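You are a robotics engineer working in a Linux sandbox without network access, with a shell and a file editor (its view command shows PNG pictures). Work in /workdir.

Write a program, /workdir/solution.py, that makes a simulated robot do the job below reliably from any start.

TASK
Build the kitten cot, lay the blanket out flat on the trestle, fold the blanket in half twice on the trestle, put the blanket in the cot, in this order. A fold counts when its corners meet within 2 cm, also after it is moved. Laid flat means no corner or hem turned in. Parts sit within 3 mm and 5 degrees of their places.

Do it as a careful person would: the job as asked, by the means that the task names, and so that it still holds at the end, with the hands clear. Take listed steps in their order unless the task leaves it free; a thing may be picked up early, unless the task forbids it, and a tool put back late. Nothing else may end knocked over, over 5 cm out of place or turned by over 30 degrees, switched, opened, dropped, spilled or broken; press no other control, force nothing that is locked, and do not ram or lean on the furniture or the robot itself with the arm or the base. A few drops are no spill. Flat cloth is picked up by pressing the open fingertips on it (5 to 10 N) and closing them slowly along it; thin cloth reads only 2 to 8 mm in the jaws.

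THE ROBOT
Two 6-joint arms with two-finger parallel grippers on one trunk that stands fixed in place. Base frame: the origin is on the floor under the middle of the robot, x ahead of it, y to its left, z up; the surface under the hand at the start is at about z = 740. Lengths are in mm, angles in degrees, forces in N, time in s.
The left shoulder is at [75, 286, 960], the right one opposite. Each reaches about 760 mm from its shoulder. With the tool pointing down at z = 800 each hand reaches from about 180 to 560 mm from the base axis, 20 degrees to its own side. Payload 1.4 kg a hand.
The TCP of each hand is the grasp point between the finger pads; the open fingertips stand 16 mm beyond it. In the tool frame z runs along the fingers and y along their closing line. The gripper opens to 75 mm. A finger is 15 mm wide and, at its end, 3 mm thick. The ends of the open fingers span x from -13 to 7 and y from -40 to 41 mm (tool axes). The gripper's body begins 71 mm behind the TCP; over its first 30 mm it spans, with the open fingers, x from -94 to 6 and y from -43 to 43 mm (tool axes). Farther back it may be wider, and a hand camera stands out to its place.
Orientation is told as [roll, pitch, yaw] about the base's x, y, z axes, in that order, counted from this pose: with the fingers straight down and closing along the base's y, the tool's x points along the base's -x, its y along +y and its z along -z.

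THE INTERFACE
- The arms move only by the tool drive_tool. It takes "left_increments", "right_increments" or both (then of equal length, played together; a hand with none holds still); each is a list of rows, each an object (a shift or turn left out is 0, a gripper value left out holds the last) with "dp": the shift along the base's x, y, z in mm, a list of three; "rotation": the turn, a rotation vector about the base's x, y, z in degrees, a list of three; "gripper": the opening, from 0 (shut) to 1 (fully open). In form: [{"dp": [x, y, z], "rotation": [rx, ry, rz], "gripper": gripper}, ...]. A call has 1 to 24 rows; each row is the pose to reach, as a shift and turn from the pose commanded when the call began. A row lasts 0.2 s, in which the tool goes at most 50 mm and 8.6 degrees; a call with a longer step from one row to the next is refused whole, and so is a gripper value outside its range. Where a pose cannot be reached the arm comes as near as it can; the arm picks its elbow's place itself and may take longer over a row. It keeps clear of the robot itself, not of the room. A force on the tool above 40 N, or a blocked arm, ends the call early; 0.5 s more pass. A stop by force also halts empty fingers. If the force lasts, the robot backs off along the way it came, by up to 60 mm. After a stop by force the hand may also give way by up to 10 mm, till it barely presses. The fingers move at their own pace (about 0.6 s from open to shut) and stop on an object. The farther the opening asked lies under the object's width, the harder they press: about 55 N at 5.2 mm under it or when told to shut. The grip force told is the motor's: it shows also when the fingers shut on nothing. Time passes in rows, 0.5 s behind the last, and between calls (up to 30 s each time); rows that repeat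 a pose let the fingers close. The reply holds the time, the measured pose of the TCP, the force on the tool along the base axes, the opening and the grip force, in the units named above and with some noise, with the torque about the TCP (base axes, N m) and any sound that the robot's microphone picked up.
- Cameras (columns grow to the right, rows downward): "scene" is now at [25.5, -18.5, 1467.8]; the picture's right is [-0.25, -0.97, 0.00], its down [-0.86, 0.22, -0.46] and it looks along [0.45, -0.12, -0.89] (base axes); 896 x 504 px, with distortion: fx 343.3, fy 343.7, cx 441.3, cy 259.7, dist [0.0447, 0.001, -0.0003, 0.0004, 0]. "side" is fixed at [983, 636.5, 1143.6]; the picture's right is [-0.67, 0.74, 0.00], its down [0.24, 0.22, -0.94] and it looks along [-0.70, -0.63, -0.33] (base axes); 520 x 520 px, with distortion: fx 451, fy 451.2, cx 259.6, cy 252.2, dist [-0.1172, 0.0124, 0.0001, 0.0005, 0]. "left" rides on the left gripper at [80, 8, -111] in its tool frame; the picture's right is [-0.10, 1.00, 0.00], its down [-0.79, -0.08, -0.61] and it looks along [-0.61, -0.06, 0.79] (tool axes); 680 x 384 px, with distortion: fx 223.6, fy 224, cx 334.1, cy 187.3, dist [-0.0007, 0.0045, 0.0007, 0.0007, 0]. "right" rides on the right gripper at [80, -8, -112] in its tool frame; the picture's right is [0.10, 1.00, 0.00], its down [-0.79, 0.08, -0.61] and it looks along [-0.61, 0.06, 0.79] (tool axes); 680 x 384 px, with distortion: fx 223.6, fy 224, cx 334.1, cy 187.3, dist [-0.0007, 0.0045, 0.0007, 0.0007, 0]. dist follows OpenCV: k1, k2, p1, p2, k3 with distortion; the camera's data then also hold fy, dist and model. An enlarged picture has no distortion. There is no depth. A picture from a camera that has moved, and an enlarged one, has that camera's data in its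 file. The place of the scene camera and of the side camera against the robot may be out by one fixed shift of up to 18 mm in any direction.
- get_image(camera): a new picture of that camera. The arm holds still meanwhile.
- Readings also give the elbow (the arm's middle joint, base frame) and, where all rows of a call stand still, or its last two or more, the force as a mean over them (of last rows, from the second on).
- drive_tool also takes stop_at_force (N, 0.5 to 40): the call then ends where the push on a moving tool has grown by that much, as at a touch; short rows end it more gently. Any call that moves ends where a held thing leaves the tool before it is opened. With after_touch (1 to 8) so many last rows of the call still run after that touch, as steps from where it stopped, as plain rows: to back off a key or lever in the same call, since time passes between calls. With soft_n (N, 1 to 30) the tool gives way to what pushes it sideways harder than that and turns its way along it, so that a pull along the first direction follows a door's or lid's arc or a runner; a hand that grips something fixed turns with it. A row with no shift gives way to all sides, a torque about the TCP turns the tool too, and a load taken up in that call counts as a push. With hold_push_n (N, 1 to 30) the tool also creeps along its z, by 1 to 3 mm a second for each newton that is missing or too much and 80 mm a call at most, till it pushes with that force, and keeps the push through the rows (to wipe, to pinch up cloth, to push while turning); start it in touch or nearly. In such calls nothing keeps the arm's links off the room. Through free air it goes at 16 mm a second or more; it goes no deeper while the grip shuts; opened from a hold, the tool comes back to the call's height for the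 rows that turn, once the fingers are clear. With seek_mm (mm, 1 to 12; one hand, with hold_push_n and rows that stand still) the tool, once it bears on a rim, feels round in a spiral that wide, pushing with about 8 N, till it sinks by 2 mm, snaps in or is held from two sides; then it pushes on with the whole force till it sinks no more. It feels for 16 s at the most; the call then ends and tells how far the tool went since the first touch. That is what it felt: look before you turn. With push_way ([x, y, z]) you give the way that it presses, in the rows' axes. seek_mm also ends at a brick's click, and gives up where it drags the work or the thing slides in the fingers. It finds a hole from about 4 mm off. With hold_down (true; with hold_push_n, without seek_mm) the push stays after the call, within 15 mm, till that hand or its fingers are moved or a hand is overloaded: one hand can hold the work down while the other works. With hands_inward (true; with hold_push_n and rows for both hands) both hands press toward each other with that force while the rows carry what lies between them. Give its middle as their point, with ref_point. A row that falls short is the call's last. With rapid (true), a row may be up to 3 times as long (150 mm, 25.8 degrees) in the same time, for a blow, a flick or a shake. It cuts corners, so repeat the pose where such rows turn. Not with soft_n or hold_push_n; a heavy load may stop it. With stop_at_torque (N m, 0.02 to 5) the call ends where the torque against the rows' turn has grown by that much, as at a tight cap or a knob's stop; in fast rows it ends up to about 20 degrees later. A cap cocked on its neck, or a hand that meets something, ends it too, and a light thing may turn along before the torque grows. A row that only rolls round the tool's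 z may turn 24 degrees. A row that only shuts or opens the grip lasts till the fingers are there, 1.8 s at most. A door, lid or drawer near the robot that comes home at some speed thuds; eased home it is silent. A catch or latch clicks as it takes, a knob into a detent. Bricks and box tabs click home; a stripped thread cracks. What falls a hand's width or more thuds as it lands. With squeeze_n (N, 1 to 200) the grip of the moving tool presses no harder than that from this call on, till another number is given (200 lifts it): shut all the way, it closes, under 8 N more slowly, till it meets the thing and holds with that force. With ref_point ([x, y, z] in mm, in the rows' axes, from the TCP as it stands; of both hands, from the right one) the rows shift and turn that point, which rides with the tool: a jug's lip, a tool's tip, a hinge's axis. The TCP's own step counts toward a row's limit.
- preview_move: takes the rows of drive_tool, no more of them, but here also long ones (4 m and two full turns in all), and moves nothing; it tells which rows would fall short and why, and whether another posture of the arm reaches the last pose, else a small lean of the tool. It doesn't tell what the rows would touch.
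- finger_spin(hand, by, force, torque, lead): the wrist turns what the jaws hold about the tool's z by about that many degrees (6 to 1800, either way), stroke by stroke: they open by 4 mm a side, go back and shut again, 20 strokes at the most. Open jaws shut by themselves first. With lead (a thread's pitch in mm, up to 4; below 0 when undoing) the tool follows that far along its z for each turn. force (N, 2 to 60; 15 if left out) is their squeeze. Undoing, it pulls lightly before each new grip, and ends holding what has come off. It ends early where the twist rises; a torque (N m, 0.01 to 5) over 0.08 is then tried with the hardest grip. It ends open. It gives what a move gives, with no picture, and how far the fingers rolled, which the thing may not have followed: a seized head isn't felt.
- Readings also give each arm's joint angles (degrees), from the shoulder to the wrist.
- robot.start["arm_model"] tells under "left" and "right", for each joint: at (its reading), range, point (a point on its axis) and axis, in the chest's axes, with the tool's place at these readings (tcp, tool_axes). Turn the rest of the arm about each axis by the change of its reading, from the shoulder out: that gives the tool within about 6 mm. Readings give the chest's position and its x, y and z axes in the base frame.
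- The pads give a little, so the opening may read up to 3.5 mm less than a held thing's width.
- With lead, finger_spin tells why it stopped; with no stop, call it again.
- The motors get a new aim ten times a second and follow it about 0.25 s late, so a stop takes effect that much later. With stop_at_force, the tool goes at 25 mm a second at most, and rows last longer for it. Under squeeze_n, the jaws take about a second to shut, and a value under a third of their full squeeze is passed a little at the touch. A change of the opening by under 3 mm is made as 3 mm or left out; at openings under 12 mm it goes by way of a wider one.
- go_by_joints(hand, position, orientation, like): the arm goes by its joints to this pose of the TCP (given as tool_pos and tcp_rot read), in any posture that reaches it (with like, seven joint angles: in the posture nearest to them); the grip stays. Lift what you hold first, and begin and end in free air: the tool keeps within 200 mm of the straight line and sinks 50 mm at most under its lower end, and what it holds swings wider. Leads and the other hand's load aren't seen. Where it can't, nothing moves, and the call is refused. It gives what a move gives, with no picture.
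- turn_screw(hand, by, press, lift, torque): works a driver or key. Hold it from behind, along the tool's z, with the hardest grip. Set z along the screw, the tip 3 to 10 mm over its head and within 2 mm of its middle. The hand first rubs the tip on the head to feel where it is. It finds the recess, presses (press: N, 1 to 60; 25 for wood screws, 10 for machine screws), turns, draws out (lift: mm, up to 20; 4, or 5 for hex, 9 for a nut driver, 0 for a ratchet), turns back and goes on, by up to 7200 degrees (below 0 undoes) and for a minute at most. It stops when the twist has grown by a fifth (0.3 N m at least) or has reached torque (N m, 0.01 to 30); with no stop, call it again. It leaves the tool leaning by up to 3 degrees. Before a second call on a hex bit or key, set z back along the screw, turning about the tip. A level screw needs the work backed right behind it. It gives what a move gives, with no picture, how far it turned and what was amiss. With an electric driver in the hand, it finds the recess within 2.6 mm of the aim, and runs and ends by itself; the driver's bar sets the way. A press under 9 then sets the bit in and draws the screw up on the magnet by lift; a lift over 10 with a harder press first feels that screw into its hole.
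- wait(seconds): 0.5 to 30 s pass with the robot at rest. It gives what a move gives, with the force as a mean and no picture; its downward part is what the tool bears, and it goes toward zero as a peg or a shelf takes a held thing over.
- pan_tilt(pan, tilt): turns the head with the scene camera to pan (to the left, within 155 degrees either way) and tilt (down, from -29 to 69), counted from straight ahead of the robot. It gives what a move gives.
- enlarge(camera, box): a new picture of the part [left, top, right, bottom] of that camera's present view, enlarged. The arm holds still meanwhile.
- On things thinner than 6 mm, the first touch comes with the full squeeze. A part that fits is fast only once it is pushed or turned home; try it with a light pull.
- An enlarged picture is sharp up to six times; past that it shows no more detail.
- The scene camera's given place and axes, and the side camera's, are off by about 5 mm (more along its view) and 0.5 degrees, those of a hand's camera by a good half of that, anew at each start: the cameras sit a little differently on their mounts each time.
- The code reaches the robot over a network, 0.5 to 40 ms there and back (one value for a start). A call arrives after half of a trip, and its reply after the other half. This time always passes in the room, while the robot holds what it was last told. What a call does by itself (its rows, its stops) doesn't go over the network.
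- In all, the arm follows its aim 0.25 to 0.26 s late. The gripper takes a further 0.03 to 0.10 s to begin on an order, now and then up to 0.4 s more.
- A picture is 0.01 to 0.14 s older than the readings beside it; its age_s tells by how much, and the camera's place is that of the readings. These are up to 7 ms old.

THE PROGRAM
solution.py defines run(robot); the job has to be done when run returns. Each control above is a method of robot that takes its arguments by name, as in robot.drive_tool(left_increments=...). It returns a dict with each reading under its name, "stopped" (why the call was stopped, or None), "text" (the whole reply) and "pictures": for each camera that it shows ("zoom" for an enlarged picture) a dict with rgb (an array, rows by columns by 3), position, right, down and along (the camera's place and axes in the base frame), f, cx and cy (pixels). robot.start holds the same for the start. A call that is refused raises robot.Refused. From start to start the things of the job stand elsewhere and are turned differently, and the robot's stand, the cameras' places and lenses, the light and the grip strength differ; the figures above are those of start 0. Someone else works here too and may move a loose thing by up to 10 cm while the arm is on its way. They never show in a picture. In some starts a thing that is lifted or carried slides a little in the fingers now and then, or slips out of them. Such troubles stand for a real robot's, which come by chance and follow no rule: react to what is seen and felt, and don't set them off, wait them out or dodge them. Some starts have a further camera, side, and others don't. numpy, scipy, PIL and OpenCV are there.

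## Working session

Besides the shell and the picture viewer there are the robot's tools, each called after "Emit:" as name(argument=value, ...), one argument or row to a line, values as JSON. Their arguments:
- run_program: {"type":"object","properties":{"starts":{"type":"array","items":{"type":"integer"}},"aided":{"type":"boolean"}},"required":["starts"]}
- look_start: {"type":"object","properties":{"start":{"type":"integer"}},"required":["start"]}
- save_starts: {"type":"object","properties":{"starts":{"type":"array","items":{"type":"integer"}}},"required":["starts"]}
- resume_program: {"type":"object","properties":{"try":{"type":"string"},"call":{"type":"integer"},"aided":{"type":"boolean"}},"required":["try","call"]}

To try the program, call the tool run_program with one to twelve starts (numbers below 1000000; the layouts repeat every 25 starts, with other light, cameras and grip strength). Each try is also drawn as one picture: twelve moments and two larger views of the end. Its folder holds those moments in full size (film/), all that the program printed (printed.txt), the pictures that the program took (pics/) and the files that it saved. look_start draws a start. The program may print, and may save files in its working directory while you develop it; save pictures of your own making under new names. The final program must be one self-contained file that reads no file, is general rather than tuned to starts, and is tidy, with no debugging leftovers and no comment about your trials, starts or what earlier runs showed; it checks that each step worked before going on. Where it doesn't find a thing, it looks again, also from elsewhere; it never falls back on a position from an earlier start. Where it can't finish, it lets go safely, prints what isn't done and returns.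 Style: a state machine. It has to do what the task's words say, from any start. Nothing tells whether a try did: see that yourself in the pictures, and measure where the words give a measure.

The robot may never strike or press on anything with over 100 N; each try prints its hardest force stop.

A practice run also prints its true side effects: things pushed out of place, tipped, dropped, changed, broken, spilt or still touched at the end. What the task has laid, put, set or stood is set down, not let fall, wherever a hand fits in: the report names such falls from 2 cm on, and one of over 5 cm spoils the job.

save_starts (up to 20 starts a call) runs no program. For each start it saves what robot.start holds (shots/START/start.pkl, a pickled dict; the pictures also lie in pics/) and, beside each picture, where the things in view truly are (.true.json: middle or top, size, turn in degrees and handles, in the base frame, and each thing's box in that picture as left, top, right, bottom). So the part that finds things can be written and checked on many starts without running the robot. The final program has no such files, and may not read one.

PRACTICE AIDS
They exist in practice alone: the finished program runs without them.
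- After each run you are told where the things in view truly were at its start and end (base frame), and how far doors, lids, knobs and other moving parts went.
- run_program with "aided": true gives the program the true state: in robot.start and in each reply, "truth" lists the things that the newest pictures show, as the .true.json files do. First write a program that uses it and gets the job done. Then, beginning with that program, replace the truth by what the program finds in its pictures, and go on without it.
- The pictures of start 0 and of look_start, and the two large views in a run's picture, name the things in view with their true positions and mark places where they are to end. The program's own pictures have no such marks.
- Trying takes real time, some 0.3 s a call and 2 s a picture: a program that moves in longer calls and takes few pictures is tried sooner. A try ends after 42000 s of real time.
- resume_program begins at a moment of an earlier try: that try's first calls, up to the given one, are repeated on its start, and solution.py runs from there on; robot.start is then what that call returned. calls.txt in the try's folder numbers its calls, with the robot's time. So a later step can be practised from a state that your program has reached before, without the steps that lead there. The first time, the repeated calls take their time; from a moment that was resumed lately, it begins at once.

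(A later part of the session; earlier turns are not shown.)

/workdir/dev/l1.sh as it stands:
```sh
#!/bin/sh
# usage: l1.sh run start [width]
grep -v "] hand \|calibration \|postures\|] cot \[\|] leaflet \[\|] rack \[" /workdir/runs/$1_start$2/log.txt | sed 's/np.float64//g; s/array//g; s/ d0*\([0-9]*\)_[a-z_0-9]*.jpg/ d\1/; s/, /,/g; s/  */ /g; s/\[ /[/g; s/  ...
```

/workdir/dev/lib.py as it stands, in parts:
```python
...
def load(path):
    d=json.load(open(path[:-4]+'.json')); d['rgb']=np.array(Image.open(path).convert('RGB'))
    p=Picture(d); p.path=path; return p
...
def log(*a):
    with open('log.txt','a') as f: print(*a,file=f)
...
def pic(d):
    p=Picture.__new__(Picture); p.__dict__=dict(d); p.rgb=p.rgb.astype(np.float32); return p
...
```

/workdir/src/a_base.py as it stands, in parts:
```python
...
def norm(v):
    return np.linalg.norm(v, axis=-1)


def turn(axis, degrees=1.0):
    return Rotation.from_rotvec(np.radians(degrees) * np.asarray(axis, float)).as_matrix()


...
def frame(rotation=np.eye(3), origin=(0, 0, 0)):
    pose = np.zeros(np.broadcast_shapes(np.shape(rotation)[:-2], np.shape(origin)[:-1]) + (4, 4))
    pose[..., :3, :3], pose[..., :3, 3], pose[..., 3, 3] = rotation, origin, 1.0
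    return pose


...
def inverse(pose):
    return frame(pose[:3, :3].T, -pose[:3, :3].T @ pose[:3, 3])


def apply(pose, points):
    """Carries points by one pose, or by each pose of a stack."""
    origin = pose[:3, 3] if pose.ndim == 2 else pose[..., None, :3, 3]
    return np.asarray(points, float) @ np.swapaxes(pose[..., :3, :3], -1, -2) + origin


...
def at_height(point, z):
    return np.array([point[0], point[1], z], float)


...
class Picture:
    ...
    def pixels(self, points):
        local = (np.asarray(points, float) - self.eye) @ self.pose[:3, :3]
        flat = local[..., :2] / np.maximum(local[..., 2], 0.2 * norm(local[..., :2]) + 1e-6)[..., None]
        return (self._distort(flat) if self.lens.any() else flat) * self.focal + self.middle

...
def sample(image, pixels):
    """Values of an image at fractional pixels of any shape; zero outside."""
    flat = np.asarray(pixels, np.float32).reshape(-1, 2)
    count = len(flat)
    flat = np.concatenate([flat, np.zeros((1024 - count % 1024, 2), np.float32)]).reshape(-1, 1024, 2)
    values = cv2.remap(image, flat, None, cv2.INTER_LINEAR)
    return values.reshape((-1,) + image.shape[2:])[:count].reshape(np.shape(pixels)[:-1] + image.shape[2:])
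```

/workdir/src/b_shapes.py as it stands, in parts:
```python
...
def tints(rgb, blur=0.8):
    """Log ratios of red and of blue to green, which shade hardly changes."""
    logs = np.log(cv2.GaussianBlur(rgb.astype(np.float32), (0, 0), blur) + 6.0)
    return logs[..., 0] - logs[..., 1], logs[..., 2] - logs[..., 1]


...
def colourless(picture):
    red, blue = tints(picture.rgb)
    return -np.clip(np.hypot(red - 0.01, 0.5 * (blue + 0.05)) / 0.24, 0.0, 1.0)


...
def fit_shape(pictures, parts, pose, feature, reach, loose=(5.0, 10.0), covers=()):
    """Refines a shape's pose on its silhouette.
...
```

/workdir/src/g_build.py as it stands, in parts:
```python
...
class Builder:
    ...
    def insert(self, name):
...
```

View /tmp/m.png

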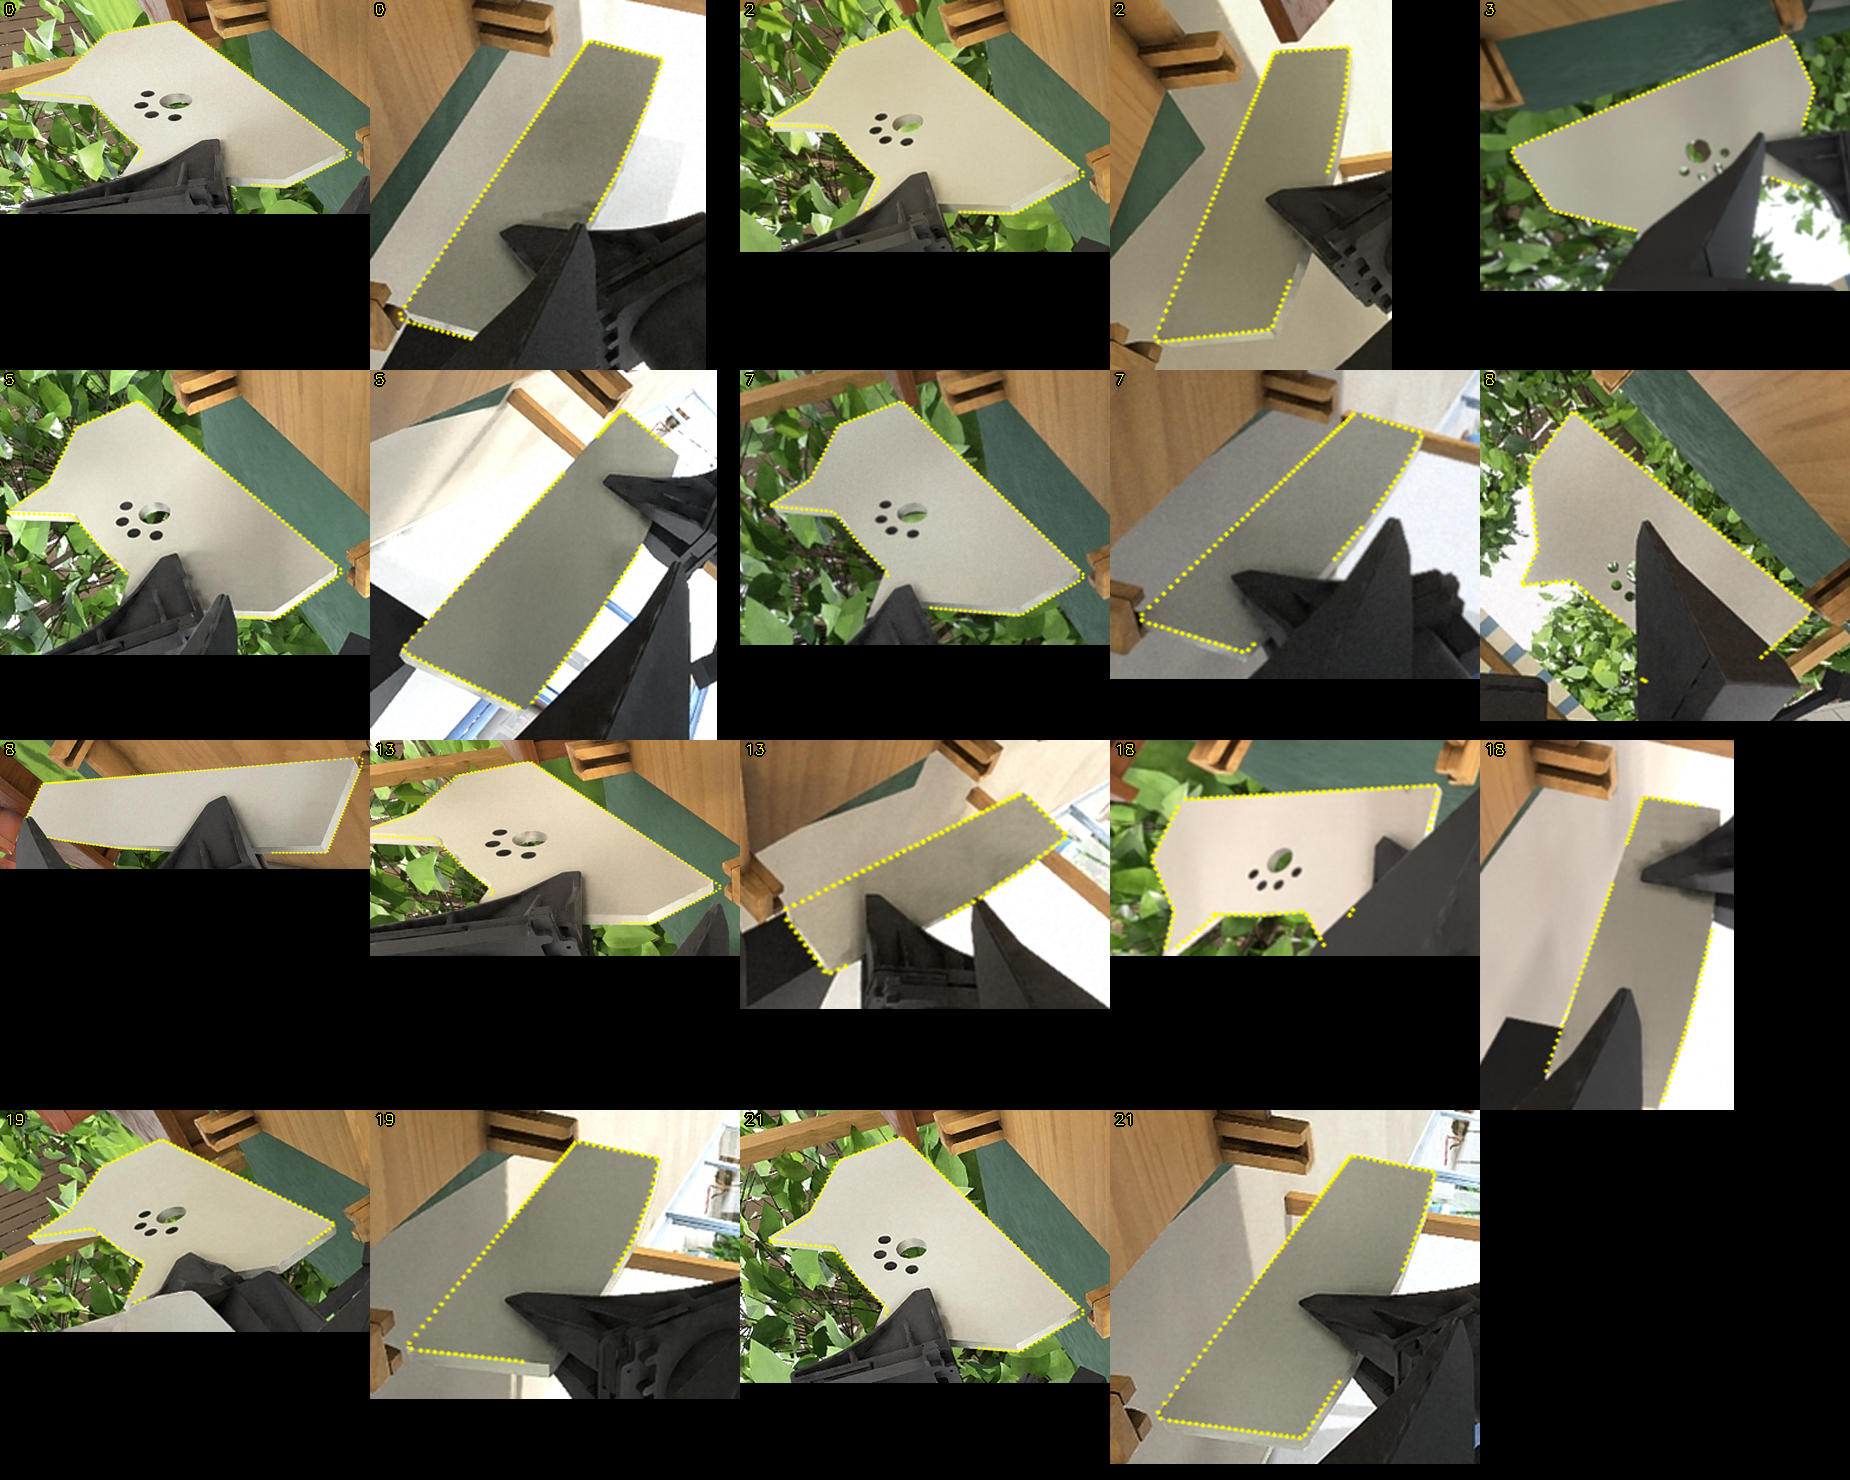

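```bash
cd /workdir && cat > /tmp/k2.py <<'EOF'
import sys; sys.path.insert(0,'/workdir/dev')
import lib
from lib import *
def looks(picture):
    red, blue = tints(picture.rgb)
    return np.dstack([red,0.7*blue,0.6*np.log(cv2.GaussianBlur(picture.rgb[...,1],(0,0),0.8)+20)]).astype(np.float32)
H=[0.05]
def contrast(image, pixels, normals, width=1.5, along=0):
    step=sample(image, pixels - width * normals) - sample(image, pixels + width * normals)
    if image.ndim==2: return step
    inside=sample(image, pixels - (width+0.5) * normals)
    ax=1 if normals.ndim==2 and pixels.ndim==3 else 0
    size=norm(ndimage.uniform_filter1d(step,5,axis=ax))
    return size/(size+H[0])*np.clip(1.6-np.hypot(inside[...,0]-0.02,0.7*inside[...,1]+0.04)/0.2,0.0,1)-0.15
lib.contrast=contrast
o0=lib.outline
def outline2(picture,parts,pose,covers=(),spacing=4.0):
    a=o0(picture,parts,pose,covers,spacing)
    if not BOTH[0] or not getattr(picture,'hand',0): return a
    sd=np.sign(apply(inverse(pose),picture.eye)[1]); b=o0(picture,[q*(1,0.01,1)+(0,4.5*sd,0) for q in parts],pose,covers,spacing)
    return tuple(np.concatenate(x) for x in zip(a,b))
lib.outline=outline2; BOTH=[0]
res={}
ims=[]
for s in (0,2,3,5,7,8,13,18,19,21):
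    n={}
    for f in sorted(glob.glob(f'runs/015_start{s}/k*.pkl')):
        ps,name,guess,cot,T=pickle.load(open(f,'rb'))
        if len(ps)<2: continue
        n[name]=n.get(name,0)+1
        if n[name]>(5 if name[0]=='f' else 3): continue
        ps=[pic(p) for p in ps]; ps[1].hand=1
        o=T[name]; c=T['cot']; C=frame(turn(EZ,c['yaw']),at_height(c.get('centre',c.get('top')),740)); mid=(0,0,o['size'][2]/2); t=apply(inverse(C),o['centre'])
        err=lambda P: apply(inverse(cot)@P,mid)-t
        if norm(err(guess))>22: continue
        for key,pp,both,h in eval(sys.argv[1]):
            P=guess; BOTH[0]=both; H[0]=h
            for reach in (20,6): P,sup=fit_shape(pp,BOARDS[name],P,lambda p: looks(p) if hasattr(p,'hand') else colourless(p),reach,((0.5,6,0.5),(10,1.5,10)))
            res.setdefault((name,key),[]).append(np.r_[s,err(P),sup,n[name],err(guess)])
np.set_printoptions(precision=2)
for k,v in res.items():
    v=np.array(v); print(k,len(v),v[:,1:5].mean(0),v[:,1:5].std(0),np.abs(v[:,1:4]).max(0),v[:,4].min()); print(v[norm(v[:,1:4])>6][:8])
EOF
(python3 /tmp/k2.py "[('hand both',ps[1:],1,0.05)]" > /tmp/a.txt & python3 /tmp/k2.py "[('two both',ps,1,0.05)]" > /tmp/b.txt; wait; cat /tmp/a.txt /tmp/b.txt)
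```

```text
('headboard', 'hand both') 30 [-0.56 -0.44 -0.94  0.96] [1.42 1.58 0.74 0.03] [2.68 4.26 2.15] 0.8776595744680851
[]
('footboard', 'hand both') 43 [-0.81  1.05  0.57  0.89] [2.65 1.89 1.92 0.07] [9.42 7.97 9.01] 0.6833333333333333
[[ 5.    7.92 -7.97 -9.01  0.8   3.    4.47  0.86 -2.48]
 [ 7.   -2.21  3.85 -4.33  0.71  5.   -1.59  0.87  9.54]
 [19.    9.42 -1.16 -0.46  0.94  1.    4.44 -1.68 16.86]
 [19.    6.42  0.46  1.04  0.89  3.    2.5  -0.57 14.35]]
('headboard', 'two both') 30 [ 0.24  0.34 -0.99  0.89] [1.29 0.79 0.79 0.07] [3.26 2.05 2.57] 0.7040498442367601
[]
('footboard', 'two both') 43 [-0.17  1.3   0.55  0.87] [2.02 0.84 1.51 0.07] [8.45 3.89 6.27] 0.7081339712918661
[[ 5.    3.24  2.07 -6.27  0.83  3.    4.47  0.86 -2.48]
 [ 7.   -2.57  3.89 -4.29  0.74  5.   -1.59  0.87  9.54]
 [19.    8.45 -0.44 -0.1   0.95  1.    4.44 -1.68 16.86]]
```

```bash
cd /workdir && for s in 6 24; do sh dev/l1.sh 015 $s 150; done; sh dev/l1.sh 015 3 130 | grep -v "view" | sed 's/^[0-9]* //; s/board headboard/H/; s/board footboard/F/' | head -30;  for s in 2 5 7 8 18 19 21; do echo == $s; sh dev/l1.sh 015 $s 130 | grep "fetch\|meeting\|state\|seat" | sed 's/^[0-9]* //; s/TRUE.*//' | awk '/fetch foot/{print; q=1} q&&/meeting/{print} !q'; done
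```

```text
43 75s reach 3.10 
43 75s drag right 0.66 [537. 13.9 790.] [0.4 0.4 -0.9] to [665.6 -11.8 740.] -46.37 
48 86s took right 11.80 [-1.6 -0.6 0.3] 
53 92s reach 0.61 
53 92s fetch headboard left 10.06 [-75. -0. 112.] [0.2 0. -1.] 
55 96s board headboard 0.00 [0. 0. 0.] [0. 0. 0.] ERR [-1.5 4.2 0.2] -0.32 d1
57 98s took left 8.70 [1.2 -0.6 0.3] 
59 100s board headboard 0.00 [0. 0. 0.] [0. 0. 0.] ERR [-0.2 4.5 0.7] -0.25 d2
59 100s meeting 8.69 [429.6 -12.4 935.4] [-0. -0.9 0.4] [-0.2 0.4 0.9] [120. 0. 31.] [-1. 0. -0.1] 
64 115s board headboard 0.96 [-6.4 -3.3 2.5] [0.3 3.2 -0.6] ERR [0.4 1.4 1.8] 0.07 d3
68 123s board headboard 0.96 [2.3 -2. 0.5] [-0. -0.1 -0.3] ERR [0.2 0.8 2.4] 0.45 d4
71 126s took right 8.40 [0.5 0.2 0.5] 
EXC Trouble("the hands can't meet") [('run',7),('build',373),('pass_on',249)]
43 75s reach 3.17 
43 75s drag right 0.77 [258.4 -369. 790.] [-0.3 -0. -0.9] to [368.7 -516.2 740.] -86.59 
47 84s took right 11.80 [-0.7 -0.8 0.6] 
51 88s reach 0.58 
51 88s fetch headboard left 3.89 [60. 0. 103.] [0. 0. -1.] 
53 95s board headboard 0.98 [-0.7 -0.5 1.] [0.1 0.1 0.1] ERR [1.3 -2.6 3.4] -0.18 d1
55 97s took left 8.50 [0.5 -0.5 -0.1] 
57 99s board headboard 0.97 [0.5 -1.7 0.9] [0.3 -0.1 -0.1] ERR [2.2 -3.1 4.2] 0.64 d2
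57 99s meeting 2.16 [407.7 147.1 955.3] [0.8 0.6 0.1] [-0.5 0.5 0.7] [-75. -0. 67.] [0.9 0. -0.5] 
59 105s board headboard 0.99 [-0.5 0.3 -0.5] [0.3 0. 0.1] ERR [2.5 -1.9 3.1] -0.37 d3
63 115s board headboard 1.00 [-1.8 -0.1 -0.6] [-0.2 0.5 -0.8] ERR [2. -1. 2.4] -0.33 d4
66 119s took right 0.00 [-2.7 5.1 1.6] 
EXC Trouble('the other hand missed the headboard') [('run',7),('build',373),('pass_on',259)]
75s reach 0.36 
75s fetch headboard left 9.99 [-60. -0. 103.] [0.6 0. -0.8] 
81s H 0.82 [-1.3 -0.3 -0.] [-0.1 0. 0.1] ERR [-0.1 1.9 1.9] 0.24 d1
83s took left 8.50 [-0.1 -0.5 0.4] 
85s H 0.94 [-8.8 -3.3 -33.8] [-0.7 -0.1 0.6] ERR [-1.6 3.8 -3.2] -0.40 d2
85s meeting 8.47 [386.8 -0.6 906.8] [0.1 -1. 0.3] [0. 0.3 1.] [60. 0. 94.] [-1. 0. -0.3] 
93s H 0.97 [-0.1 -0.3 10.4] [0.5 0.1 0.2] ERR [0. 1.3 2.6] 0.10 d3
101s H 0.98 [0.8 -1.5 0.5] [0. 0. -0.2] ERR [-0.7 1.4 2.8] -0.27 d4
105s took right 8.50 [0.7 -1.2 -0.1] 
113s meeting 1.99 [446. 79.4 903.1] [0.1 -1. -0.] [-0. -0. 1.] [-75. -0. 94.] [1. 0. -0.3] 
116s H 0.94 [5.2 -0.5 -7.5] [0.4 -3.9 -0.1] ERR [0.3 0.4 1.4] 0.30 d5
124s H 0.95 [-0.6 0.1 1.] [0.2 0.2 0.1] ERR [-0.2 0.7 2.2] 0.53 d6
127s took left 8.70 [-1.2 0.7 0.2] 
138s lookout 2.31 [-52.8 -335.7 168.9] 52.43 -2.83 
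145s H 0.93 [-3.3 -1.8 -4.7] [-0.3 0.3 -0.1] ERR [0.5 -0.1 -1.] -0.14 d8
145s state [-2.8 -1.4 87.3 -2.8 -2.1 85.7] TRUE [-2.8 -0.9 87.5] 0.00 0 
147s feet [6.7 -2.2 54.3 5.5 -3.8 79.7] 
148s H 0.90 [2.9 0.6 -0.2] [0. -0.1 -0.1] ERR [0.4 1.2 -1.2] -0.34 d10
149s feet [5.8 -0.4 62.7 4.2 -1.8 92.3] 
149s feet [4.7 -1.6 62.8 3.1 -2.7 92.3] 
150s feet [4.7 -1.4 64.7 3. -1.7 94.6] 
153s H 0.91 [0.5 -0.5 2.] [0. 0.2 -0.] ERR [0.4 0.4 -1.3] -0.35 d12
153s state [7. 5.2 56.4 4.2 3.6 95.6] TRUE [-5.7 1.9 76.5] 0.00 9 
155s feet [3.7 0.6 62.3 2. 0.8 93.1] 
156s H 0.91 [-1.8 1.7 -2.7] [-0. 0.1 0.2] ERR [0.8 0.1 -1.3] 0.34 d14
157s feet [3.1 1.4 65.5 1.4 2.9 95.6] 
158s feet [4.6 1. 68. 2.9 1.3 98.] 
160s H 0.90 [0. -0. 2.5] [0.1 0.1 -0.1] ERR [0.4 0.1 -1.] -0.30 d16
160s state [7.2 5.6 56.5 4.5 4.2 94.] TRUE [-4.9 2.7 75.5] 0.00 9 
161s feet [4.3 1.3 64.3 2.6 0.9 94.1] 
== 2
94s fetch headboard left 3.48 [60. 0. 103.] [0. 0. -1.] 
108s meeting 2.18 [480.9 71.9 868.4] [0.9 0.5 -0.2] [-0.3 0.7 0.6] [-75. -0. 94.] [1. 0. -0.3] 
142s state [-0.2 -0.4 81.7 -0.3 3.4 81.5] 
150s state [0.6 0.6 45.3 -1.5 2.4 78.1] 
157s state [-1.6 1.1 32.7 -1.6 0.3 26.6] 
181s seat 1.78 0.49 
181s fetch footboard right 4.06 [-45. -0. 49.] [0.7 0. -0.7] 
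== 5
99s fetch headboard right 2.39 [-60. -0. 94.] [1. 0. -0.3] 
132s state [8.5 0.2 90.3 8.5 2. 93.3] 
137s state [2.8 -0.5 34.5 1.1 -1.5 64.7] 
144s state [-1.4 1. 31.1 -1.4 -0.6 30.7] 
165s seat 1.12 0.25 
183s fetch footboard left 4.44 [-105. -0. 40.] [0.9 0. -0.5] 
201s meeting 1.87 [393.9 -90.2 884.5] [0.1 -1. -0.3] [-0. -0.3 1.] [45. 0. 40.] [0. 0. -1.] 
== 7
98s fetch headboard left 3.70 [60. 0. 103.] [0. 0. -1.] 
110s meeting 2.03 [516.8 137.2 920.7] [0.9 0.4 0.3] [-0.5 0.5 0.7] [-75. -0. 112.] [1. 0. -0.3] 
143s state [-10.9 1.2 83.7 -12.7 0.4 53.3] 
152s state [1.3 0.4 44.6 -0.3 -0.1 74.4] 
159s state [-1.5 0.7 32.3 -1.5 -1.1 31.2] 
181s seat 0.71 0.27 
181s fetch footboard left 5.60 [105. 0. 22.] [0. 0. -1.] 
202s meeting 3.53 [262. -39. 835.6] [0.3 0.9 -0.4] [0.4 0.2 0.9] [-90. -0. 40.] [0.6 0. -0.8] 
== 8
97s fetch headboard left 4.19 [-75. -0. 76.] [1. 0. -0.3] 
121s state [-1.7 -4. 84.8 -1.8 -8.6 80.8] 
128s state [8.2 4.1 55.6 5.3 1.9 95.1] 
135s state [9.5 4.1 53.1 6.3 2.4 94.1] 
143s state [8.2 4.4 54.6 5.3 3.7 93.8] 
149s state [8.1 4.2 54.4 5.3 3.7 93.] 
155s state [7.7 4.1 54.5 4.9 3.7 93.2] 
162s state [5.7 -0.6 50.8 3.2 -2.5 87.] 
170s state [8.2 -1. 46.7 5.7 -4.5 83.5] 
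178s state [-3.1 0.4 37.9 -3.1 2.4 34.7] 
196s seat 0.84 0.34 
196s fetch footboard left 2.47 [-75. -0. 40.] [0.6 0. -0.8] 
== 18
89s fetch headboard left 15.73 [-75. -0. 112.] [0. 0. -1.] 
99s meeting 12.78 [480.7 137.3 960.2] [0.8 0.5 0.4] [-0.6 0.5 0.6] [-105. -0. 58.] [0.9 0. -0.5] 
139s state [-4. 1.2 78.4 -4.1 0.7 71.1] 
145s state [3.6 -1.5 38.5 1.7 -0.6 70.2] 
152s state [-3.1 -1.7 35.7 -3.1 1.1 33.9] 
168s seat 0.85 0.35 
185s fetch footboard left 3.90 [-120. -0. 22.] [0.7 0. -0.7] 
205s meeting 1.80 [334.2 -184.6 876.1] [-0.2 -1. -0.2] [0. -0.3 1.] [45. 0. 31.] [0. 0. -1.] 
== 19
85s fetch headboard left 3.98 [60. 0. 103.] [0.2 0. -1.] 
97s meeting 2.64 [462.8 131.6 995.3] [0.9 0.3 0.1] [-0.3 0.6 0.7] [-75. -0. 94.] [1. 0. -0.1] 
133s state [-8.1 0.9 87.6 -8.8 1.3 68.3] 
140s state [3. 0.1 38.4 0.9 2.3 71.8] 
146s state [-7. -3.5 35.6 -7.1 0.5 28.1] 
170s seat 1.47 0.46 
170s fetch footboard left 5.87 [105. 0. 22.] [0. 0. -1.] 
191s meeting 4.02 [441.2 -24.9 838.] [0.4 0.8 -0.4] [0.1 0.4 0.9] [-90. -0. 40.] [0.6 0. -0.8] 
== 21
101s fetch headboard right 0.68 [-60. -0. 94.] [1. 0. -0.3] 
135s state [-5.9 -5. 94.7 -6. -3.4 86.3] 
142s state [2.4 0. 39.9 0.2 -0.9 74.] 
148s state [-2.8 -0. 35.7 -2.8 -1.3 30.5] 
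172s seat 0.90 0.34 
172s fetch footboard right 1.85 [-45. -0. 40.] [0.6 0. -0.8] 
```

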